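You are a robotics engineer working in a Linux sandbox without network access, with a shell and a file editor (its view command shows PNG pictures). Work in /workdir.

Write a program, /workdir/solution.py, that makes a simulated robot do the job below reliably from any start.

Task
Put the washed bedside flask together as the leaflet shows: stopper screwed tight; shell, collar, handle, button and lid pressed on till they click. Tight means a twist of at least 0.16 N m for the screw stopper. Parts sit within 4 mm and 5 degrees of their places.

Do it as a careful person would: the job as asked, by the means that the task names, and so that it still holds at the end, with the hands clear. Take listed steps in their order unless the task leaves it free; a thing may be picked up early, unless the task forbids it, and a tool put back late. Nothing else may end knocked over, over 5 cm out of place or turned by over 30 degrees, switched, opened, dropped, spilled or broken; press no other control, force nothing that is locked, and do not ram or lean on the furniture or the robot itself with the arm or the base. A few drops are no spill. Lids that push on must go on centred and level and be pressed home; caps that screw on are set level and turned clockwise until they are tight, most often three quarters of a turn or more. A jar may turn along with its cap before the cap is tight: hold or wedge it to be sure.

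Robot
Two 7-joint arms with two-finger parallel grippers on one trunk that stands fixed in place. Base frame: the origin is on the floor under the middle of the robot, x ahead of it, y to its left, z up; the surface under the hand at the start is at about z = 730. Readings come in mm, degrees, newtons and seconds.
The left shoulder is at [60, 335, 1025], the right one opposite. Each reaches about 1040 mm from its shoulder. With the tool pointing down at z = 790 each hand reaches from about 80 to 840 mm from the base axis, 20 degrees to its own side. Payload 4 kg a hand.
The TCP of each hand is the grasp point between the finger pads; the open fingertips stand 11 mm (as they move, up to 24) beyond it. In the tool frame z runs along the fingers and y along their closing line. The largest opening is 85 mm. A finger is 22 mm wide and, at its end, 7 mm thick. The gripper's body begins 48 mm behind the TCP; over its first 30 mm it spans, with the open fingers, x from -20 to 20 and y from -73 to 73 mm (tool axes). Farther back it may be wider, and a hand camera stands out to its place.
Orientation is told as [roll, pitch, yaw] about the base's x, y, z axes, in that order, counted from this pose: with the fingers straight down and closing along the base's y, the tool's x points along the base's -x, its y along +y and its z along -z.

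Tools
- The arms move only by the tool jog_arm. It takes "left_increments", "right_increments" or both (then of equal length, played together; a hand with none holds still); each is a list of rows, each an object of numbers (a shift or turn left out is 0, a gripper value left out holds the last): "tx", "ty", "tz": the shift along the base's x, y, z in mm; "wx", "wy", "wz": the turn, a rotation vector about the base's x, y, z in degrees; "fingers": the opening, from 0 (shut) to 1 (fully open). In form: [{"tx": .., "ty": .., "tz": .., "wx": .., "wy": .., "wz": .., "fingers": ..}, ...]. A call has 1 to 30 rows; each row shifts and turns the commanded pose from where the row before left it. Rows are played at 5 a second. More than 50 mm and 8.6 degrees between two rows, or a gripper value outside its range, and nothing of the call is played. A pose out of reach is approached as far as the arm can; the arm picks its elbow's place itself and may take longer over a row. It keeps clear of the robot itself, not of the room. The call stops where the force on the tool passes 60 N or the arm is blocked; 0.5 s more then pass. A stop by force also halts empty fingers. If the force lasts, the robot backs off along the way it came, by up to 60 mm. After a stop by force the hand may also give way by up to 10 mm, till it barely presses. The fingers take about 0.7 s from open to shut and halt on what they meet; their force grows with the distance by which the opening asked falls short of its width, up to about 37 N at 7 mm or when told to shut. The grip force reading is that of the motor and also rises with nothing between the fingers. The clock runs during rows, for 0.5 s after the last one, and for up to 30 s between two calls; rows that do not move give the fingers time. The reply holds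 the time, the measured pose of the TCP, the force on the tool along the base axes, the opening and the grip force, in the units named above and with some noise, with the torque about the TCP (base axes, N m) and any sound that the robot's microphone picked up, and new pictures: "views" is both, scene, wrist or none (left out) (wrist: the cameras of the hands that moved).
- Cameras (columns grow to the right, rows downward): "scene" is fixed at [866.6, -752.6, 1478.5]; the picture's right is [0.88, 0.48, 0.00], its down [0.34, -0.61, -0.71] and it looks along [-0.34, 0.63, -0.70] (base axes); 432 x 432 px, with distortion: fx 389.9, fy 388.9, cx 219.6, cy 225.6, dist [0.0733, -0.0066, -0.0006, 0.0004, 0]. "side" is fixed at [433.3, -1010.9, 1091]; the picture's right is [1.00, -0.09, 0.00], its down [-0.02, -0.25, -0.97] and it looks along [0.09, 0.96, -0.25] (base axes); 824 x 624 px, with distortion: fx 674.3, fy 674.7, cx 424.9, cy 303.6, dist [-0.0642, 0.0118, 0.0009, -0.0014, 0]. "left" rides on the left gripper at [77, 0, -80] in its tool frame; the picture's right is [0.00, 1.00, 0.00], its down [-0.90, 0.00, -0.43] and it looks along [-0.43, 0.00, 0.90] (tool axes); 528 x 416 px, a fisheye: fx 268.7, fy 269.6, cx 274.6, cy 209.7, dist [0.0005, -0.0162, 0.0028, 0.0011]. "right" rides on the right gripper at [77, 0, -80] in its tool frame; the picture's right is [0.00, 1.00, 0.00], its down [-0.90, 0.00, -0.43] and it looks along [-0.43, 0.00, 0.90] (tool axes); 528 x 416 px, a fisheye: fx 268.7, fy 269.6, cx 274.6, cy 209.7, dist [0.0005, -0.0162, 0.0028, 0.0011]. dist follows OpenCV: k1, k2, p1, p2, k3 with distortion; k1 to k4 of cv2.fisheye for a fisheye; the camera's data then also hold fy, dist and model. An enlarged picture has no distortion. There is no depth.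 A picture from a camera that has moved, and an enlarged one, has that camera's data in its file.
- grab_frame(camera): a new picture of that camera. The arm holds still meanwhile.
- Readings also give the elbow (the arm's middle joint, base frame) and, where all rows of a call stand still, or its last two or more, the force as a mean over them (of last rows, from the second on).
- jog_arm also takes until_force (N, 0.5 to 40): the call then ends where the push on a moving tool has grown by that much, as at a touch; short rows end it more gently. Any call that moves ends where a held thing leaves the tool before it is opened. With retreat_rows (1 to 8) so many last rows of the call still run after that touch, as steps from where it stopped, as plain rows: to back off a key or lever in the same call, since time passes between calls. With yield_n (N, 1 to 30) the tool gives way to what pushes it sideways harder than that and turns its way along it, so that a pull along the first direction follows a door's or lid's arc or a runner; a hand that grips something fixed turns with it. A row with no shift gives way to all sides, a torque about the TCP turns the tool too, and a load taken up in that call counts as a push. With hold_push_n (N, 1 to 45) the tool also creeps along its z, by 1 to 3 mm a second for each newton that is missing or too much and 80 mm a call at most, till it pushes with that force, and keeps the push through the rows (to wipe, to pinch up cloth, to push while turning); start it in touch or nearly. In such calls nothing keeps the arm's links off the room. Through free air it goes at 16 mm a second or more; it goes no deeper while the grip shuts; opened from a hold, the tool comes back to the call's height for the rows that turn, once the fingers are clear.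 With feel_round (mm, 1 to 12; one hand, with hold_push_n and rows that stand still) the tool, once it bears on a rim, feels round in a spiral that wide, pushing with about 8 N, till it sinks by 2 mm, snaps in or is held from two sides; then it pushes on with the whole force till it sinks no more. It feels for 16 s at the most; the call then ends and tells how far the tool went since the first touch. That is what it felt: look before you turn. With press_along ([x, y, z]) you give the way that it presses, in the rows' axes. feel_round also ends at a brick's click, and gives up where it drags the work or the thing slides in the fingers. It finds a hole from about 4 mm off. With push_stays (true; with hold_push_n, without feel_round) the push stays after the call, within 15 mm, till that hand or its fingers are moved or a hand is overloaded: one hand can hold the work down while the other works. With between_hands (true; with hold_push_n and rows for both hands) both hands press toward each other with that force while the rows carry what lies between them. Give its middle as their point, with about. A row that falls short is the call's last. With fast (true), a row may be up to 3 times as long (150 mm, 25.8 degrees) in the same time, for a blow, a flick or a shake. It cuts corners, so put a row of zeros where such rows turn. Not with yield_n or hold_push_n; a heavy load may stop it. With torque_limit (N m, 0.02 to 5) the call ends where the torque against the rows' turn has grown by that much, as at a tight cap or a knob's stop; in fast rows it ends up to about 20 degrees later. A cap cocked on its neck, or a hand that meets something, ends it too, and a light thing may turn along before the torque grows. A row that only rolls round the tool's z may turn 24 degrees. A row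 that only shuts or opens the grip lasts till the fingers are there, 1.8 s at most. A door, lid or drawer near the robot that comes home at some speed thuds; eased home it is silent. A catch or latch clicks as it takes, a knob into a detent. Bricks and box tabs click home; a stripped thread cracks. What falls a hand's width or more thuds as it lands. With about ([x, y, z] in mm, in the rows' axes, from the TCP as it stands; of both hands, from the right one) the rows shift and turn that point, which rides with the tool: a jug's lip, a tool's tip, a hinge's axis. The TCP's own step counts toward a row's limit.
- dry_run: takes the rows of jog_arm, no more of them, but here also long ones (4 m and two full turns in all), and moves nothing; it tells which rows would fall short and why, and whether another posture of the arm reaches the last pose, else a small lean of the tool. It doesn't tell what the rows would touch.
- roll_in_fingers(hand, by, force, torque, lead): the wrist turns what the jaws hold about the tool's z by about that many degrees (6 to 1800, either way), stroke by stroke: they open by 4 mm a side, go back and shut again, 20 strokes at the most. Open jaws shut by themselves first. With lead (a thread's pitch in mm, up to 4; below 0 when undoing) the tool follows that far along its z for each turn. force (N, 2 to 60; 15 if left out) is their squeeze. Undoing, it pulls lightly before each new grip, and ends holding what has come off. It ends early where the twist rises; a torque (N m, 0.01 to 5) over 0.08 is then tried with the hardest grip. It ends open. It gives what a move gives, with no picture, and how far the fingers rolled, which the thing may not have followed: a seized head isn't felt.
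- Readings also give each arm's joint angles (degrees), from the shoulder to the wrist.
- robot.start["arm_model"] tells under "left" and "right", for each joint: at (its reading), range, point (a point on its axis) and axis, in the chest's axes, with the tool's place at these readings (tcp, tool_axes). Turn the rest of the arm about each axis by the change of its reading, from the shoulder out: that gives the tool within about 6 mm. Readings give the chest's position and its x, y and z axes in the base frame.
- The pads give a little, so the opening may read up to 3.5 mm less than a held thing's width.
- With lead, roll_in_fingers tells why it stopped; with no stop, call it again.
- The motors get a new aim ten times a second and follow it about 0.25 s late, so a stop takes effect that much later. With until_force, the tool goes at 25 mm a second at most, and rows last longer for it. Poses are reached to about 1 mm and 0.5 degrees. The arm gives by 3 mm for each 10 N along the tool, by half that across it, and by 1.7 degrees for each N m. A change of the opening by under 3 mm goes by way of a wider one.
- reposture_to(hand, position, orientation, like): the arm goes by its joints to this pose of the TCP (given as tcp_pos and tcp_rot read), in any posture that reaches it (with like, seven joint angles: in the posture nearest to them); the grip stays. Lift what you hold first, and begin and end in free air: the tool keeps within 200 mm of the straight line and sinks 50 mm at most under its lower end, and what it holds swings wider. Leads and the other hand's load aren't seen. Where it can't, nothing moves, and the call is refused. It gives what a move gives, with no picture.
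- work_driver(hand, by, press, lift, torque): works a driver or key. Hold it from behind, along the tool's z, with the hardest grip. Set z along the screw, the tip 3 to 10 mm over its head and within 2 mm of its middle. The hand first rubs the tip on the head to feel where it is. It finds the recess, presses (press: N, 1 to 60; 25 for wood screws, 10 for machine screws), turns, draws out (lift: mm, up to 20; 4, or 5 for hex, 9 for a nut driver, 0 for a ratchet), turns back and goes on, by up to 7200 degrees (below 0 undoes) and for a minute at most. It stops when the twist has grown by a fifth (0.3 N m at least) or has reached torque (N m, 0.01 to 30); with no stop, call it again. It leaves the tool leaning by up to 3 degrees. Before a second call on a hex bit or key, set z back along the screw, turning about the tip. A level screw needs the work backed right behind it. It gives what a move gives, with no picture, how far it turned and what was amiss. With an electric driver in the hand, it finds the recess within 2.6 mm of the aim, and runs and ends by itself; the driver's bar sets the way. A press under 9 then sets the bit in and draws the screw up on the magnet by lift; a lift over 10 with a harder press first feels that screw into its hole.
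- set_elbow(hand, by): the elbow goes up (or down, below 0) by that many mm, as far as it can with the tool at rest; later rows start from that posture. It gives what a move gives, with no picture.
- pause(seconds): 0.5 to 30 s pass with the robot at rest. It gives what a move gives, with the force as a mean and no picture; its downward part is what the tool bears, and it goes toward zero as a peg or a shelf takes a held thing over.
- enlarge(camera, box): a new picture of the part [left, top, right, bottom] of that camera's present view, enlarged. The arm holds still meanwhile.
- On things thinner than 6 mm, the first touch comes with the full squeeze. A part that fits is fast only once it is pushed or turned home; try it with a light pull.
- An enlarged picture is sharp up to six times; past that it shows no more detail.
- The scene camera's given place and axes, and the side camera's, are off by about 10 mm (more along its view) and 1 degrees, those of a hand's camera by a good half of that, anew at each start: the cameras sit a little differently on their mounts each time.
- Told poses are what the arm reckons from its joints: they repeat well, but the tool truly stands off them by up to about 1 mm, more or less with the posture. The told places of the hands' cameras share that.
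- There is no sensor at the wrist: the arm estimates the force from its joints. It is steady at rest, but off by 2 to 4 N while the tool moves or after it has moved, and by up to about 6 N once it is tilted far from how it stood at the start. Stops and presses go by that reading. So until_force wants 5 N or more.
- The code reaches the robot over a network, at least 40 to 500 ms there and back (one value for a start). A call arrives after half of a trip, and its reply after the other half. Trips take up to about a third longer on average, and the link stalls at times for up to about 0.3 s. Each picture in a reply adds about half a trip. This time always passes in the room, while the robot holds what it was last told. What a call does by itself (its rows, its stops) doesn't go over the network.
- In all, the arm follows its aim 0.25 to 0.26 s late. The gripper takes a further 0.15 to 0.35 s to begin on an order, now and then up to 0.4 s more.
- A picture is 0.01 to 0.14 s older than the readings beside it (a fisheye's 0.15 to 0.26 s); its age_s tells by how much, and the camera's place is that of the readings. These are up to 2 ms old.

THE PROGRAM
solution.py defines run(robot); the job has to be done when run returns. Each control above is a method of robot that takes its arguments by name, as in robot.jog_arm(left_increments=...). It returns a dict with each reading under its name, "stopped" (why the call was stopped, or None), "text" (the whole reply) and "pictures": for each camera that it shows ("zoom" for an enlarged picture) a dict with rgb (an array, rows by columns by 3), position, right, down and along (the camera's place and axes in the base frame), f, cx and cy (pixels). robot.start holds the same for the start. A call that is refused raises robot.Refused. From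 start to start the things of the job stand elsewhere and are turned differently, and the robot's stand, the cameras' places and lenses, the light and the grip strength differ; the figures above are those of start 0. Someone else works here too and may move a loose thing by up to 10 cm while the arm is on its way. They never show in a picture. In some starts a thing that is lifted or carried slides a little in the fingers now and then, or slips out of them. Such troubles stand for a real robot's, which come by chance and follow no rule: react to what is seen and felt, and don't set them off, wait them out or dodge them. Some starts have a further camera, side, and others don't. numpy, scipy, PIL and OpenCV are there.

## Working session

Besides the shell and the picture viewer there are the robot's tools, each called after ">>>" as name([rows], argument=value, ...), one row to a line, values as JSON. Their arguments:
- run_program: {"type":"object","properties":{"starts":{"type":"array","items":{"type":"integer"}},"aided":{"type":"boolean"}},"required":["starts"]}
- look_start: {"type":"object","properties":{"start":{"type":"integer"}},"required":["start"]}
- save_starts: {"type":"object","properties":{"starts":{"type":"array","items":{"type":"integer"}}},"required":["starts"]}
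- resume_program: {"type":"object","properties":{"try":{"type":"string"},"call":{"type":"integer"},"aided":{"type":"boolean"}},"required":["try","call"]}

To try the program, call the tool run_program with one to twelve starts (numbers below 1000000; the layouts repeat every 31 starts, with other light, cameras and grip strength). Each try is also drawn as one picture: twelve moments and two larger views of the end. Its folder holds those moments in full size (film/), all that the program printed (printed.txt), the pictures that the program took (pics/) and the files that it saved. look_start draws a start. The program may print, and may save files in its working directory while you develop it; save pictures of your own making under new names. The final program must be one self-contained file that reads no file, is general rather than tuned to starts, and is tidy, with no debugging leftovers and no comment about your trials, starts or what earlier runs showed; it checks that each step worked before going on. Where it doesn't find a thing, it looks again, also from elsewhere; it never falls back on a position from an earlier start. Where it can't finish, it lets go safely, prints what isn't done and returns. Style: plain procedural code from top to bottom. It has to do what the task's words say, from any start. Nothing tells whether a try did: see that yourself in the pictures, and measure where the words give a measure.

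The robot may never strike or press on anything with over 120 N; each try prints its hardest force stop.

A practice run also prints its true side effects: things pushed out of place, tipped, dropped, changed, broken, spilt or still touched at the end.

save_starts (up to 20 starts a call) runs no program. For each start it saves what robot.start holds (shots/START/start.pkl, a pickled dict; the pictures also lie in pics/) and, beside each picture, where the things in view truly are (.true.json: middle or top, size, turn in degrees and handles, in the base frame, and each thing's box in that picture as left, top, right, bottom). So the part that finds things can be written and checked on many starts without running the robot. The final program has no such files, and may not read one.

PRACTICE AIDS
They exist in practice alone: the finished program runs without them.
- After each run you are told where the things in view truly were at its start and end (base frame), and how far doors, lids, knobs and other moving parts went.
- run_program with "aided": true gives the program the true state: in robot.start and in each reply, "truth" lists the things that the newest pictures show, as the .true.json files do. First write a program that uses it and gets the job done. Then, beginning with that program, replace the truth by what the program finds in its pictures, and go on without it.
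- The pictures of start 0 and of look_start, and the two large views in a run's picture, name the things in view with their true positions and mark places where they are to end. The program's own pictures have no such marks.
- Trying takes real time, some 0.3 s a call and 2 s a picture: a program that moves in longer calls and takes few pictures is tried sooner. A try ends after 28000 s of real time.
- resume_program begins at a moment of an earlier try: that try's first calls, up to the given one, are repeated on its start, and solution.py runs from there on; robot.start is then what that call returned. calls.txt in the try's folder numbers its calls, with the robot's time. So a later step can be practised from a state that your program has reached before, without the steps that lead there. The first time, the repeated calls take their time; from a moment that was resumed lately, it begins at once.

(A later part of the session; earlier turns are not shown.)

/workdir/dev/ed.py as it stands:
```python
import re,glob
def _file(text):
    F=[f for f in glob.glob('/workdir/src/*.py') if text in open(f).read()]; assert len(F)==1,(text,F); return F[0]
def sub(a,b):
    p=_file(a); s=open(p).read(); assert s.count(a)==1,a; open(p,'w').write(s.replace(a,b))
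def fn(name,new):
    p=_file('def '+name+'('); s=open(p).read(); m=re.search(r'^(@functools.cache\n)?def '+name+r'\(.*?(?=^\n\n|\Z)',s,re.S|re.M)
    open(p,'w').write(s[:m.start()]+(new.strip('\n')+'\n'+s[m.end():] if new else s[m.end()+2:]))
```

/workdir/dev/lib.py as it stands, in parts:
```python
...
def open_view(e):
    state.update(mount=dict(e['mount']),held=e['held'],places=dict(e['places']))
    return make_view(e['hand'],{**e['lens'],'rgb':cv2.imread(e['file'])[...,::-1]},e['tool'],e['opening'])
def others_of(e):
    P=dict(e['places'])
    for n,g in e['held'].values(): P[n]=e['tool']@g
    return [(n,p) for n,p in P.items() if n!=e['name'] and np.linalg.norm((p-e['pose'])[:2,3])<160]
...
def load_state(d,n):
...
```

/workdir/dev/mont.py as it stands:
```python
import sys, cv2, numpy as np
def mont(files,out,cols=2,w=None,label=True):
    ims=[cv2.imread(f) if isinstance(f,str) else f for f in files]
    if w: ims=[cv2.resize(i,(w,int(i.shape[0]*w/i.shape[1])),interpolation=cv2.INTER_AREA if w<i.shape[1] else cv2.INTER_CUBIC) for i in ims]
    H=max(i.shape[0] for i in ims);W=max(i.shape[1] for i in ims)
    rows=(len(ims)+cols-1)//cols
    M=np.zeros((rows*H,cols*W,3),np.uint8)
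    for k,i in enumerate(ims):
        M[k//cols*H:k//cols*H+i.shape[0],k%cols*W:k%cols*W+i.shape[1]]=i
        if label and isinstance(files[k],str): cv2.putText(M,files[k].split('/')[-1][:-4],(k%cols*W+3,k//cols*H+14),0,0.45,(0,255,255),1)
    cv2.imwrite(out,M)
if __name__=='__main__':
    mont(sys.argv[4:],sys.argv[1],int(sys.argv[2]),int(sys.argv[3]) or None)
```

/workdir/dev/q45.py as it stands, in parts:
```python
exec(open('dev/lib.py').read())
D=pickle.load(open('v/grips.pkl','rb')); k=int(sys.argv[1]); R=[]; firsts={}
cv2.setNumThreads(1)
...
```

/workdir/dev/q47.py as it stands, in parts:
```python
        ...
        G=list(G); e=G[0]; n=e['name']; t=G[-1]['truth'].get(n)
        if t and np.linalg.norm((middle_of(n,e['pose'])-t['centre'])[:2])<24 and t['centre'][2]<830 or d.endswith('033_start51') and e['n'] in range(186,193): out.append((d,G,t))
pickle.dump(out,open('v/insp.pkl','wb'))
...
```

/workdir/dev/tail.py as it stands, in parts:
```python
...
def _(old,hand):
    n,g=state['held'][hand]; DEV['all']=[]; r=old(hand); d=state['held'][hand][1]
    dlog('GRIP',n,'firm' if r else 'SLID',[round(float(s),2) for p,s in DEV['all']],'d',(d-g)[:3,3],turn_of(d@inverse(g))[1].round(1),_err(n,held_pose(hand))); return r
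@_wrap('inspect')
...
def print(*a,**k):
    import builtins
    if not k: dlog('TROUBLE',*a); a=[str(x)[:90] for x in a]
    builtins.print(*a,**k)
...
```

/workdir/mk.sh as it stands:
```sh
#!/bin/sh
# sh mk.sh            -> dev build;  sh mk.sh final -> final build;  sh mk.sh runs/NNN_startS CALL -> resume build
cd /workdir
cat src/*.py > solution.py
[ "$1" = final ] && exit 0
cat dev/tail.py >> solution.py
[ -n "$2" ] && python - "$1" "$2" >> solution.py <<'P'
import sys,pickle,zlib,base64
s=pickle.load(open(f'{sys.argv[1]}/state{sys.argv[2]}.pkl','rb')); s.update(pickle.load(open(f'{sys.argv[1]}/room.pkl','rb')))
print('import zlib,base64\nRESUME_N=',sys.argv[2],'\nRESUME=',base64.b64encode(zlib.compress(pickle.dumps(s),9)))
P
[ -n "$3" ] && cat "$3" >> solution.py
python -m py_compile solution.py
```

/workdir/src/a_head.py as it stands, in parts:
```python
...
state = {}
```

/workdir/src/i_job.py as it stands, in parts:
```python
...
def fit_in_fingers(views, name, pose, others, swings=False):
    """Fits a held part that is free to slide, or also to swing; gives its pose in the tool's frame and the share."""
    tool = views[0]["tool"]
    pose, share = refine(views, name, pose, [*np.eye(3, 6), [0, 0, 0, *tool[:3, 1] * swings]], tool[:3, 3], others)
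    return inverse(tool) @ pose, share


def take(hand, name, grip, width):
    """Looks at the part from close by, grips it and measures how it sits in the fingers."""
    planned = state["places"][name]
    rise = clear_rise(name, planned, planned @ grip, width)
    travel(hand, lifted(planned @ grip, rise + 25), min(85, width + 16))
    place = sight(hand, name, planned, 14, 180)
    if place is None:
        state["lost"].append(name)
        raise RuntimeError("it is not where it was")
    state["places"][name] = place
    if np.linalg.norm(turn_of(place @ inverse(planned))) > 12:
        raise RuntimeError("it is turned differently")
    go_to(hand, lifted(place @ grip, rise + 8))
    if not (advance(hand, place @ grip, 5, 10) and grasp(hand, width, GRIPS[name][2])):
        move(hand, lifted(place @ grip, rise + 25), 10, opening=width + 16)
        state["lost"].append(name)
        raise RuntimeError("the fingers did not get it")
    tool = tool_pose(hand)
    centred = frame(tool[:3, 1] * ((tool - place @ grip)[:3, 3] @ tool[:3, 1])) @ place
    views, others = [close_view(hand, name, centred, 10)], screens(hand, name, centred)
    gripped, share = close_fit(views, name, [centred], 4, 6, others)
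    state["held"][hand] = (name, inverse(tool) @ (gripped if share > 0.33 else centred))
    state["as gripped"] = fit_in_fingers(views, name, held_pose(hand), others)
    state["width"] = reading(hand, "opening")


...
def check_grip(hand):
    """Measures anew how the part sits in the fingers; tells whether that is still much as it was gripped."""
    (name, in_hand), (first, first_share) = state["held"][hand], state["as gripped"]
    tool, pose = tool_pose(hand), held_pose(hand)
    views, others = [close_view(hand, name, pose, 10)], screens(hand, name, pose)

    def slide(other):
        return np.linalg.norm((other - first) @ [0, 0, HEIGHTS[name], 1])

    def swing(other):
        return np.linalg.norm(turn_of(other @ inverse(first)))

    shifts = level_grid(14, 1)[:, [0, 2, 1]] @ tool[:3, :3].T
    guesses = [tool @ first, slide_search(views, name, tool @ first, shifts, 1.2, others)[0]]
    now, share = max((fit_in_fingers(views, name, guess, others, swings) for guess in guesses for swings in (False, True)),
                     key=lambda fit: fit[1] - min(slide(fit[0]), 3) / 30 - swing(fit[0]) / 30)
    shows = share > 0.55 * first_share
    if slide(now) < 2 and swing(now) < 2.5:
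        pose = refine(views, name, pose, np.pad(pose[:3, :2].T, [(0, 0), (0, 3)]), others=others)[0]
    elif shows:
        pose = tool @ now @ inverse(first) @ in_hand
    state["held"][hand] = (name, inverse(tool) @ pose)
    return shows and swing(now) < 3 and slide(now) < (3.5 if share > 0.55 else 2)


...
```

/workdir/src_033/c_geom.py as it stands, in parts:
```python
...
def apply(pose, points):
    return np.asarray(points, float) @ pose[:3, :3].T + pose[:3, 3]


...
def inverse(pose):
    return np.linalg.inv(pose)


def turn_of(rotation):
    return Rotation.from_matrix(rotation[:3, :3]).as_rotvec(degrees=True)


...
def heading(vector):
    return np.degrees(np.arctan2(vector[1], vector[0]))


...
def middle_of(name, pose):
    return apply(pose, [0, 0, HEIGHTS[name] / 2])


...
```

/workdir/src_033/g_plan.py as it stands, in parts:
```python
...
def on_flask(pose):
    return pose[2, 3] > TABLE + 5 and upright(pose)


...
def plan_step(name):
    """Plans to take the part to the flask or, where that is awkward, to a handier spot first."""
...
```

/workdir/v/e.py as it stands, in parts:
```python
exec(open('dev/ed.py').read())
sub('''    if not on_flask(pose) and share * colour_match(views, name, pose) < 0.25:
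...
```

```bash
cd /workdir && export OPENBLAS_NUM_THREADS=1 && sed -n '1,180p' src/g_plan.py; cat dev/mock.py | head -70
```

```text
# ---------------------------------------------------------------- planning

def arm_posture(hand, pose):
    """Joint angles, elbow and wrist of the arm when it holds this pose with its elbow up."""
    wrist = apply(pose, [0, 0, -TOOL_LENGTH])
    span = wrist - SHOULDERS[hand]
    length = np.linalg.norm(span)
    at_shoulder, at_wrist = (np.degrees(np.arccos(np.clip((a * a + length ** 2 - b * b) / (2 * a * length), -1, 1)))
                             for a, b in ((UPPER_ARM, FOREARM), (FOREARM, UPPER_ARM)))
    pitch, bend = np.degrees(np.arccos(span[2] / length)) - at_shoulder, at_shoulder + at_wrist
    upper_arm = frame(SHOULDERS[hand], (0, 0, heading(span))) @ frame(turn=(0, pitch, 0))
    local = (upper_arm @ frame(turn=(0, bend, 0)))[:3, :3].T @ pose[:3, :3]
    side = SIDES[hand]
    joints = [-side * heading(span), pitch, 0, bend, side * heading(local[:, 2]),
              np.degrees(np.arccos(np.clip(local[2, 2], -1, 1))), -side * heading(local[2])]
    return np.array(joints), apply(upper_arm, [0, 0, UPPER_ARM]), wrist


def within_limits(hand, pose):
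    (_, _, _, bend, roll, flex, _), _, wrist = arm_posture(hand, pose)
    return 10 < bend < 144 and abs(roll) < 160 and flex < 116 and wrist[0] > 130


def strain(hand, pose, spare=0.0):
    """How awkward the pose is for the arm; infinite when less than spare is left to one of its limits."""
    (_, pitch, _, bend, roll, flex, spin), _, wrist = arm_posture(hand, pose)
    across = max(-SIDES[hand] * wrist[1], -SIDES[hand] * pose[1, 3])
    if min(bend - 17, 141 - bend, 135 - abs(roll), flex - 12, 113 - flex, 163 - abs(spin), 295 - across, wrist[0] - 160) < spare:
        return np.inf
    excess = [40 - bend, bend - 120, 10 - pitch, abs(roll) - 110, 30 - flex, (abs(spin) - 110) / 2, across - 220,
              (240 - wrist[0]) / 2]
    excess += [150 - np.linalg.norm(wrist - place) for place in state["shunned"][hand]]
    return np.clip(excess, 0, None).sum() / 30


@functools.cache
def hand_points(opening):
    """Points on the fingers, the palm and the cameras, in the tool's frame."""
    blocks = [(-30, -38, -170, 30, 38, -70), (-38, -25, -170, 38, 25, -85), (-55, -20, -122, -30, 20, -85),
              (38, -22, -115, 100, 22, -76), (38, -45, -168, 77, 45, -138)]
    grids = [list(itertools.product(*np.linspace(block[:3], block[3:], 4).T)) for block in blocks]
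    return np.vstack([*[link[::3] if index > 3 else link for index, link in enumerate(finger_links(opening))], *grids])


def arm_points(hand, pose, opening):
    """Points of the hand and of the arm's middle line, with the thickness around each."""
    _, elbow, wrist = arm_posture(hand, pose)
    outside = apply(pose, hand_points(round(opening)))
    middle = np.vstack([np.linspace(apply(pose, [0, 0, -190]), wrist, 5), np.linspace(wrist, elbow, 9)])
    return np.vstack([np.insert(outside, 3, 0, axis=1), np.insert(middle, 3, 52, axis=1)])


def clearance(points, skip):
    """Distances of the points from the room and from the parts not skipped, where that is under 120."""
    cells = np.clip(np.round((points - CORNER) / STEP), 0, np.subtract(state["room"].shape, 1)).astype(int)
    gaps = state["room"][tuple(cells.T)]
    low, high = points[:, :2].min(0) - 180, points[:, :2].max(0) + 180
    for name, pose in state["places"].items():
        if name not in skip and (lying(pose) or np.all((pose[:2, 3] > low) & (pose[:2, 3] < high))):
            gaps = np.minimum(gaps, gap_to(name, pose, points, upright(pose)))
    return gaps


def over_table(pose, width):
    """Tells whether the whole hand stays above the table, on a part of this width and a little more open."""
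    points = np.vstack([hand_points(round(width)), hand_points(min(85, round(width + 14)))])
    return np.all(points @ pose[2, :3] + pose[2, 3] > TABLE + np.where(points[:, 2] < -25, 7, 1.2))


def pose_cost(hand, pose, opening, skip, rise=0.0):
    """The cost of holding this pose and of rising from it."""
    if not over_table(pose, opening - 16):
        return np.inf
    cost = max(strain(hand, pose, 5), strain(hand, lifted(pose, rise), 3))
    if cost == np.inf:
        return cost
    points = arm_points(hand, pose, opening)
    gap = np.min(clearance(points[:, :3], skip) - points[:, 3])
    above_tips = apply(inverse(pose), points[:, :3])[:, 2] < -25
    gap = min(gap, np.min((points[:, 2] - points[:, 3])[above_tips]) - TABLE)
    return cost + max(0, 25 - gap) ** 2 / 100 if gap > 4 else np.inf


def loose_parts():
    return [name for name in PARTS if name not in state["built"] + [held for held, _ in state["held"].values()]]


def carry_height():
    """The height at which a load passes over all loose parts."""
    return 22 + max([40] + [HEIGHTS[name] for name in loose_parts()])


def headroom(points):
    """How far the points are above the loose parts near them, which someone may have moved."""
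    tops = np.full(len(points), TABLE + 25)
    for name in loose_parts():
        place = state["places"].get(name)
        near = place is None or np.hypot(*(points - middle_of(name, place)).T[:2]) < 100 + RADII[name]
        tops = np.maximum(tops, near * (TABLE + HEIGHTS[name]))
    return np.min(points[:, 2] - tops)


def load_points(hand, opening):
    """Points on what the hand holds, or else its fingertips' middle, in the tool's frame."""
    name, in_hand = state["held"].get(hand, (None, None))
    return apply(in_hand, hull_points(name)) if name else np.array([[0, 0, finger_reach(opening)]])


def room_for(hand, pose, opening):
    """The least distance of the arm and its load from anything."""
    points = np.vstack([arm_points(hand, pose, opening), np.insert(apply(pose, load_points(hand, opening)), 3, 0, axis=1)])
    return np.min(clearance(points[:, :3], state["held"].get(hand, [])[:1]) - points[:, 3])


def cheapest_path(first, last, step_cost, estimate):
    """The cheapest path through a grid that never goes back along its first axis; None if there is none."""
    steps = [step for step in itertools.product((0, 1), (-1, 0, 1), (-1, 0, 1)) if any(step)]
    queue, done = [(0, 0, [first])], set()
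    while queue:
        _, cost, path = heapq.heappop(queue)
        if path[-1] == last:
            return path
        if path[-1] not in done:
            done.add(path[-1])
            for node in {tuple(map(sum, zip(path[-1], step))) for step in steps} - done:
                total = cost + step_cost(path[-1], node)
                if total < np.inf:
                    heapq.heappush(queue, (total + estimate(node), total, [*path, node]))
    return None


def route(hand, start, end, opening):
    """Poses of a clear way from start to end, over or around things. A load is kept low over the table."""
    outside = np.vstack([hand_points(round(opening))[::5], load_points(hand, opening)])
    burden = 0.5 * (hand in state["held"])
    line = [start, *way(hand, start, lifted(end, (start - end)[2, 3]), 25 if burden else 34)[:-1], end]
    heights = [apply(pose, outside)[:, 2].min() - TABLE - 12 for pose in line]
    first, last = ((index, 0, math.ceil(heights[index] / 25)) for index in (0, len(line) - 1))
    sideways, least = unit(np.cross([0, 0, 1], (end - start)[:3, 3])), min(3, 2 * room_for(hand, start, opening) - 1)

    @functools.cache
    def pose_at(along, aside, level):
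        return frame(25 * aside * sideways) @ lifted(line[along], 25 * level - heights[along])

    @functools.cache
    def in_reach(along, aside, level):
        return along < len(line) and abs(aside) < 8 and 0 <= level < 22 and within_limits(hand, pose_at(along, aside, level))

    @functools.cache
    def risk(node):
        pose = pose_at(*node)
        room = room_for(hand, pose, opening)
        crowding = (max(0, 25 - room) / 4) ** 2 + max(0, 12 - headroom(apply(pose, outside))) / 2
        return crowding + min(strain(hand, pose), 6) if room > least else np.inf

    def step_cost(a, b):
        if not (b == last or in_reach(*b)) or math.dist(pose_at(*a)[:3, 3], pose_at(*b)[:3, 3]) > 48:
            return np.inf
        return math.dist(a, b) * (1 + burden * b[2] + (max(risk(a), risk(b)) if a[:2] != b[:2] else 0))

    path = cheapest_path(first, last, step_cost, lambda node: math.dist(node, last) * (1.2 + 3 * burden))
    return path and [*(pose_at(*node) for node in path), end]


def grip_pose(name, turn, tilt):
    """The tool's pose in the frame of a standing part that it grips, and the part's width there."""
    width, depth, _ = GRIPS[name]
    offset = 0
    if name == "handle":
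        width, offset = (46, 2) if turn % 180 else (width, 12)
    aside = np.clip(tilt / 4, -6, 6)
    height = HEIGHTS[name] - depth + (11 - abs(aside)) * abs(np.sin(np.radians(tilt)))
    return hand_pose((offset, 0, height), turn, tilt) @ frame((aside, 0, -finger_reach(width))), width


def grip_turns(name):
    return range(0, 360, 90 if name == "handle" else 15)


exec(open('/workdir/dev/lib.py').read())
def room_of(s):
    if os.path.exists(f'dev/obst{s}.npy'): return np.load(f'dev/obst{s}.npy')
    H=np.zeros(np.multiply(TILES,TILE//STEP)); G=np.dstack([*np.indices(H.shape)*STEP,0*H])+CORNER
    for n,t in TRUTH[s].items():
        k=n.split()[-1]
        if k in('leaflet','bottle','dish'):
            L=apply(inverse(frame(t['centre'],(0,0,t['yaw']))),G); m=(abs(L[...,0])<t['size'][0]/2)&(abs(L[...,1])<t['size'][1]/2)
            H[m]=((L[...,1]/193+.5)*265)[m] if k=='leaflet' else t['size'][2]
    return H
T={}
tool_pose=lambda h:T[h]
def go(h,p,op):
    t=time.time(); r=route(h,T[h],p,op)
    if r and os.environ.get('V'):
        L=load_points(h,op); W=[T[h],*r]
        print(' ',h[0],state['held'].get(h,'-')[0][:4],f'{time.time()-t:.1f}s',len(r),'step',round(max(np.linalg.norm((b-a)[:3,3]) for a,b in zip(W,r))),'room',round(min(room_for(h,w,op) for w in r)),*[round((apply(w,L)[:,2].min()-730)/10) for w in r[::2]]*(h in state['held']),end=';')
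    T[h]=p; return '' if r else '!route'
rng=np.random.default_rng(int(sys.argv[1])); 
for s in map(int,sys.argv[2:]):
    t=time.time(); P=true_poses(s)
    for n in P: P[n]=frame(P[n][:3,3],(0,0,(heading(P[n][:,0]) if sys.argv[1]=='0' else rng.uniform(0,360))*(n in BOXES)))
    state.update(places=P,held={},built=['foot'],working='right',shifted=set()); state.update(heights=room_of(s).copy(),table=cv2.convexHull(np.float32([p[:2,3] for p in P.values()])),known=[p[h][:2] for p in (SHOULDERS,PARKING) for h in SIDES]+[np.array([o[0]-60.,k*o[1]]) for o in OUTLOOKS for k in(1,-1)]); map_room()
    home={h:hand_pose(PARKING[h],bearing(h,PARKING[h])+180) for h in SIDES}; T.update(home); out=[]
    for n in PARTS:
        for k in range(3):
            c,h,grip,w,goal=plan_step(n)
            if n=='foot':
                stay=spot_costs(n,P[n][None,:3,3])[0][0]; out.append(f'stay{stay:.1f}/{c:.1f}')
                if stay<c+.7: break
            if c==np.inf: out.append(n.upper()+'-FAIL'); break
            e=''
            if h!=state['working']: o=state['working']; e+=go(o,home[o],60); state['working']=h
            e+=go(h,lifted(P[n]@grip,GRIPS[n][1]+25),min(85,w+16)); T[h]=P[n]@grip; state['held'][h]=(n,inverse(grip))
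            fl=goal[2,3]>735
            state['readings']={h+'_opening':w}
            try: e+=go(h,viewpoint(h,n,goal) if fl else lifted(goal@grip,30),w)
            except RuntimeError: e+='!view'
            state['held']={}; T[h]=goal@grip; P[n]=goal
            tl=np.degrees(np.arcsin(grip[2,0]))
            if abs(tl)>35 or c>2.5 or e or not fl: out.append(f"{n[:3]}{'' if fl else '>T'}:{h[0]}{tl:.0f},{c:.1f}{e}")
            state['shifted'].add(n)
            if fl or n=='foot': break
        if c==np.inf and n!='foot': P[n]=seat_pose(n,P[SEATS[n][1]],90)
        state['built'].append(n)
        if n in STEADIED:
            c,a,b,g=plan_fastening(n,STEADIED[n]); e=''
            if c<np.inf:
                p=P[STEADIED[n]]@g; e=go(b,home[b],30)+go(a,lifted(top_pose(a,n,P[n]),35),50)+go(b,backed(p,SIDE_RUN),85)+go(b,home[b],85); state['working']=a
            out.append(f"[{b[0]}{heading(p[:,2]):.0f},{c:.1f}{e}]" if c<np.inf else '[FAIL]')
    print(s,f'{time.time()-t:.0f}s',*out,flush=True)
```

```bash
cd /workdir && export OPENBLAS_NUM_THREADS=1 && cat > dev/q55.py <<'E'
exec(open('dev/lib.py').read())
D=pickle.load(open('v/grips.pkl','rb')); firsts={}; cv2.setNumThreads(1); N=0
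for d,b,e in D:
    if d.endswith('033_start51') and e['n']>200: continue
    n=e['name']; h=e['hand']; key=(d,b['n'])
    if key not in firsts:
        vb=open_view(b); firsts[key]=fit_in_fingers([vb],n,b['tool']@e['held'][h][1],others_of(b)),e['held'][h][1]
    state['as gripped'],g=firsts[key]; v=open_view(e); state['held']={h:(n,g)}; close_view=lambda *a:v; tool_pose=lambda h:e['tool']
    firm=check_grip(h); tb,te=b['truth'].get(n),e['truth'].get(n); g2=state['held'][h][1]; mv=middle_of(n,g2)-middle_of(n,g); N+=1
    t=apply(inverse(e['tool']),te['centre'])-apply(inverse(b['tool']),tb['centre']) if tb and te else None
    if t is None and not firm or t is not None and (np.linalg.norm(t-mv)>2.6 or not firm and np.linalg.norm(t)<2):
        print(d[5:].replace('_start','/'),e['n'],n,e['by'][-2][:3],'firm' if firm else 'SLID',mv.round(1),f"{np.linalg.norm(turn_of(g2@inverse(g))):.1f}",t is not None and t.round())
print(N)
E
cat > v/t.py <<'E'
exec(open('dev/lib.py').read())
for n in (206,654):
    load_state('033_start51',n); t=time.time()
    for k in range(3):
        c,h,g,w,goal=plan_step('handle'); print(round(c,1),h,goal[:3,3],round(heading(goal[:,0])),round(time.time()-t)); state['places']['handle']=goal
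        if on_flask(goal): break
E
(python dev/q55.py > v/o0 2>&1 & python v/t.py; python dev/mock.py 5 20 28 2 3 | cut -c1-200; wait); cat v/o0 | tr -s ' '
```

```text
0.9 right [463.51   5.62 730.  ] 90 4
1.3 left [452.99 317.05 805.5 ] 135 4
0.7 left [519.51  37.62 730.  ] 45 4
1.0 left [452.99 317.05 805.5 ] 135 4
20 55s stay3.8/4.5 col:l0,6.0 [r95,1.4] han>T:r20,1.8 [r100,1.5] lid:r30,3.3 [r100,1.5]
28 39s stay0.7/0.3 col:r20,3.0 [l-90,0.0] [l-110,0.1] [l-110,0.1]
2 49s stay3.2/0.5 foo>T:l0,0.5 col:r20,2.6 [l-95,0.0] str:r40,2.0 [l-95,0.1] [l-95,0.1]
3 48s stay0.3/0.1 sea:r0,2.5 [l-105,0.0] [l-95,0.1] [l-95,0.1]
027/10 185 handle ins firm [ 2. -0.2 0. ] 0.0 [2. 0. 5.]
027/13 212 stopper ins SLID [-0.9 0.4 -0.3] 3.8 [-0. -0. -0.]
027/13 214 stopper set SLID [-1. 0. -0.5] 3.6 [-1. -0. 0.]
027/13 293 lid ins firm [0.2 0.1 0.1] 0.0 [-2. -1. 2.]
027/14 121 liner ins firm [ 0.1 -0.5 -2.9] 0.2 [ 1. -1. 0.]
027/14 123 liner set firm [ 0.3 -0.3 -2.5] 0.5 [1. 0. 0.]
027/14 138 liner set firm [-0.1 -0.3 -2.3] 0.3 [0. 0. 1.]
028/16 83 liner ins firm [-0.5 0.3 -0.2] 0.0 [-1. -1. 2.]
029/13 154 liner set firm [ 0. -0.3 -0.4] 0.0 [-1. -0. 2.]
029/24 197 collar set firm [-0.7 -0.4 -0.6] 0.0 [-3. 0. -1.]
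029/24 295 shell set SLID [0.9 0.2 0.1] 3.7 [-2. -0. 2.]
030/0 244 handle ins SLID [-3.5 0.1 4.9] 0.0 [ 1. -1. 4.]
030/2 108 foot set firm [-1.3 0.4 1.3] 0.0 [ 1. -1. 1.]
030/2 155 cushion set SLID [-0.6 -0.5 0. ] 0.0 [308. -74. 21.]
030/25 170 handle ins SLID [ 2.6 -0. -2.7] 0.0 [-0. -2. 3.]
030/26 167 handle set SLID [ 5.3 -0.1 1.5] 0.0 [ 0. -1. -0.]
030/28 188 handle ins SLID [ 2. 0.6 -1.3] 0.0 [3. 2. 1.]
030/30 262 handle ins firm [ 1.9 0.6 -0. ] 0.0 [3. 0. 4.]
031/0 177 handle ins firm [-1.1 -0.7 2.8] 0.0 [ 2. -2. 5.]
032/15 166 stopper set firm [-0.2 0.1 0.7] 0.0 [ 148. -149. 60.]
032/15 220 seal set firm [-0.9 0. 0.4] 0.0 [50. 25. 10.]
032/15 242 seal set firm [-0.8 -0.1 -0.8] 0.0 [-266. -46. 29.]
032/15 263 seal set firm [ 0.2 1.3 -0.6] 0.0 [-34. -31. -67.]
032/15 284 seal set SLID [ 3.6 -0.1 -2.4] 0.0 [182. 35. 110.]
032/15 306 seal set firm [ 0.7 -0.3 -2.1] 1.0 [ 10. 82. -143.]
032/15 327 seal set firm [-0.8 -0.1 -0.8] 0.0 [-199. -153. 97.]
032/15 348 seal set firm [ 0.6 1.9 -2.1] 0.0 [-35. -29. -66.]
032/15 434 liner set firm [ 0.9 -0.2 1.3] 0.0 [30. 8. 20.]
032/15 491 strainer set firm [-1.7 -0.3 2.4] 0.0 [ 22. -65. 4.]
032/15 537 collar set firm [ 0.5 0.8 -2. ] 0.0 [ -52. -213. -11.]
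032/15 651 lid set firm [ 0.4 -0.1 0.5] 0.0 [ 222. -992. 337.]
032/15 672 lid set firm [-0. -0. -0.3] 0.0 [-225. -101. -113.]
032/15 706 lid set firm [-0.1 0.1 -0.9] 0.0 [ 437. -516. 374.]
032/25 145 seal set firm [-0.3 0. -0.3] 0.0 [2. 0. 2.]
032/25 209 seal set SLID [-1.1 0.6 1.7] 0.0 [ 0. -0. -0.]
032/25 249 seal set SLID [ 2.2 -1.8 -3.9] 0.2 [ 1. -1. -0.]
032/26 65 liner set firm [-1. 0.7 -2.7] 0.0 [ 1. -1. -1.]
032/29 275 stopper set SLID [ 3.2 -0.9 -1.5] 0.0 [-0. 0. 0.]
032/29 280 stopper set firm [ 2.4 -0.8 -1.4] 0.0 [-1. 0. 0.]
032/29 461 strainer set firm [-1.8 0.6 1.8] 0.0 [-0. 0. -1.]
032/5 164 shell set firm [-0.8 0.3 -1.7] 0.0 [ 1. -0. 1.]
032/5 242 cushion set firm [-0. -0.3 0.2] 0.0 [ 12. -467. 400.]
032/5 267 cushion set firm [-0.2 0.2 -0.2] 0.0 [-354. -619. 22.]
032/5 289 cushion set firm [0.2 0.6 0.3] 0.0 [ -91. 386. -375.]
032/5 310 cushion set firm [0.5 0.1 0.7] 0.0 [-189. -183. -228.]
032/5 331 cushion set firm [-0.7 -0.2 1.5] 0.0 [-71. -12. 54.]
032/5 353 cushion set firm [ 0.6 -0.3 0.8] 0.0 [-220. -287. -276.]
032/5 374 cushion set firm [-0.2 0.1 -0.5] 0.0 [-8. -4. 42.]
032/5 461 collar set firm [-0.3 0. 1.1] 0.0 [-183. 257. -185.]
032/5 514 liner set SLID [-5. 0.4 -4. ] 0.0 [-234. 83. 168.]
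032/9 263 handle set firm [ 1.9 -0.2 -2.7] 0.0 [-1. -2. 0.]
033/36 83 liner ins SLID [-3.6 -0.4 2.3] 0.8 False
033/44 50 shell ins SLID [0.5 0.1 3.8] 0.0 False
033/44 52 shell set SLID [0.4 0.3 6.1] 0.1 False
033/44 64 shell ins SLID [ 0.3 -0.2 4.8] 0.2 False
033/44 66 shell set SLID [ 0.1 -0.2 4.3] 0.2 False
033/46 206 stopper ins SLID [-1.6 -0.2 4.9] 0.0 False
033/46 208 stopper set SLID [-2. -0.2 5. ] 0.1 False
695
```

```bash
cd /workdir && python - <<'E'
exec(open('dev/ed.py').read())
sub('''(3.5 if share > 0.55 else 2)''','''(3.5 if share > 0.92 * first_share else 2)''')
E
sed -i "s/\[round(float(s),2) for p,s in DEV\['all'\]\],'d'/round(state['as gripped'][1],2),[round(float(s),2) for p,s in DEV['all']],'d'/" dev/tail.py; sh mk.sh
```

```text
(no output)
```

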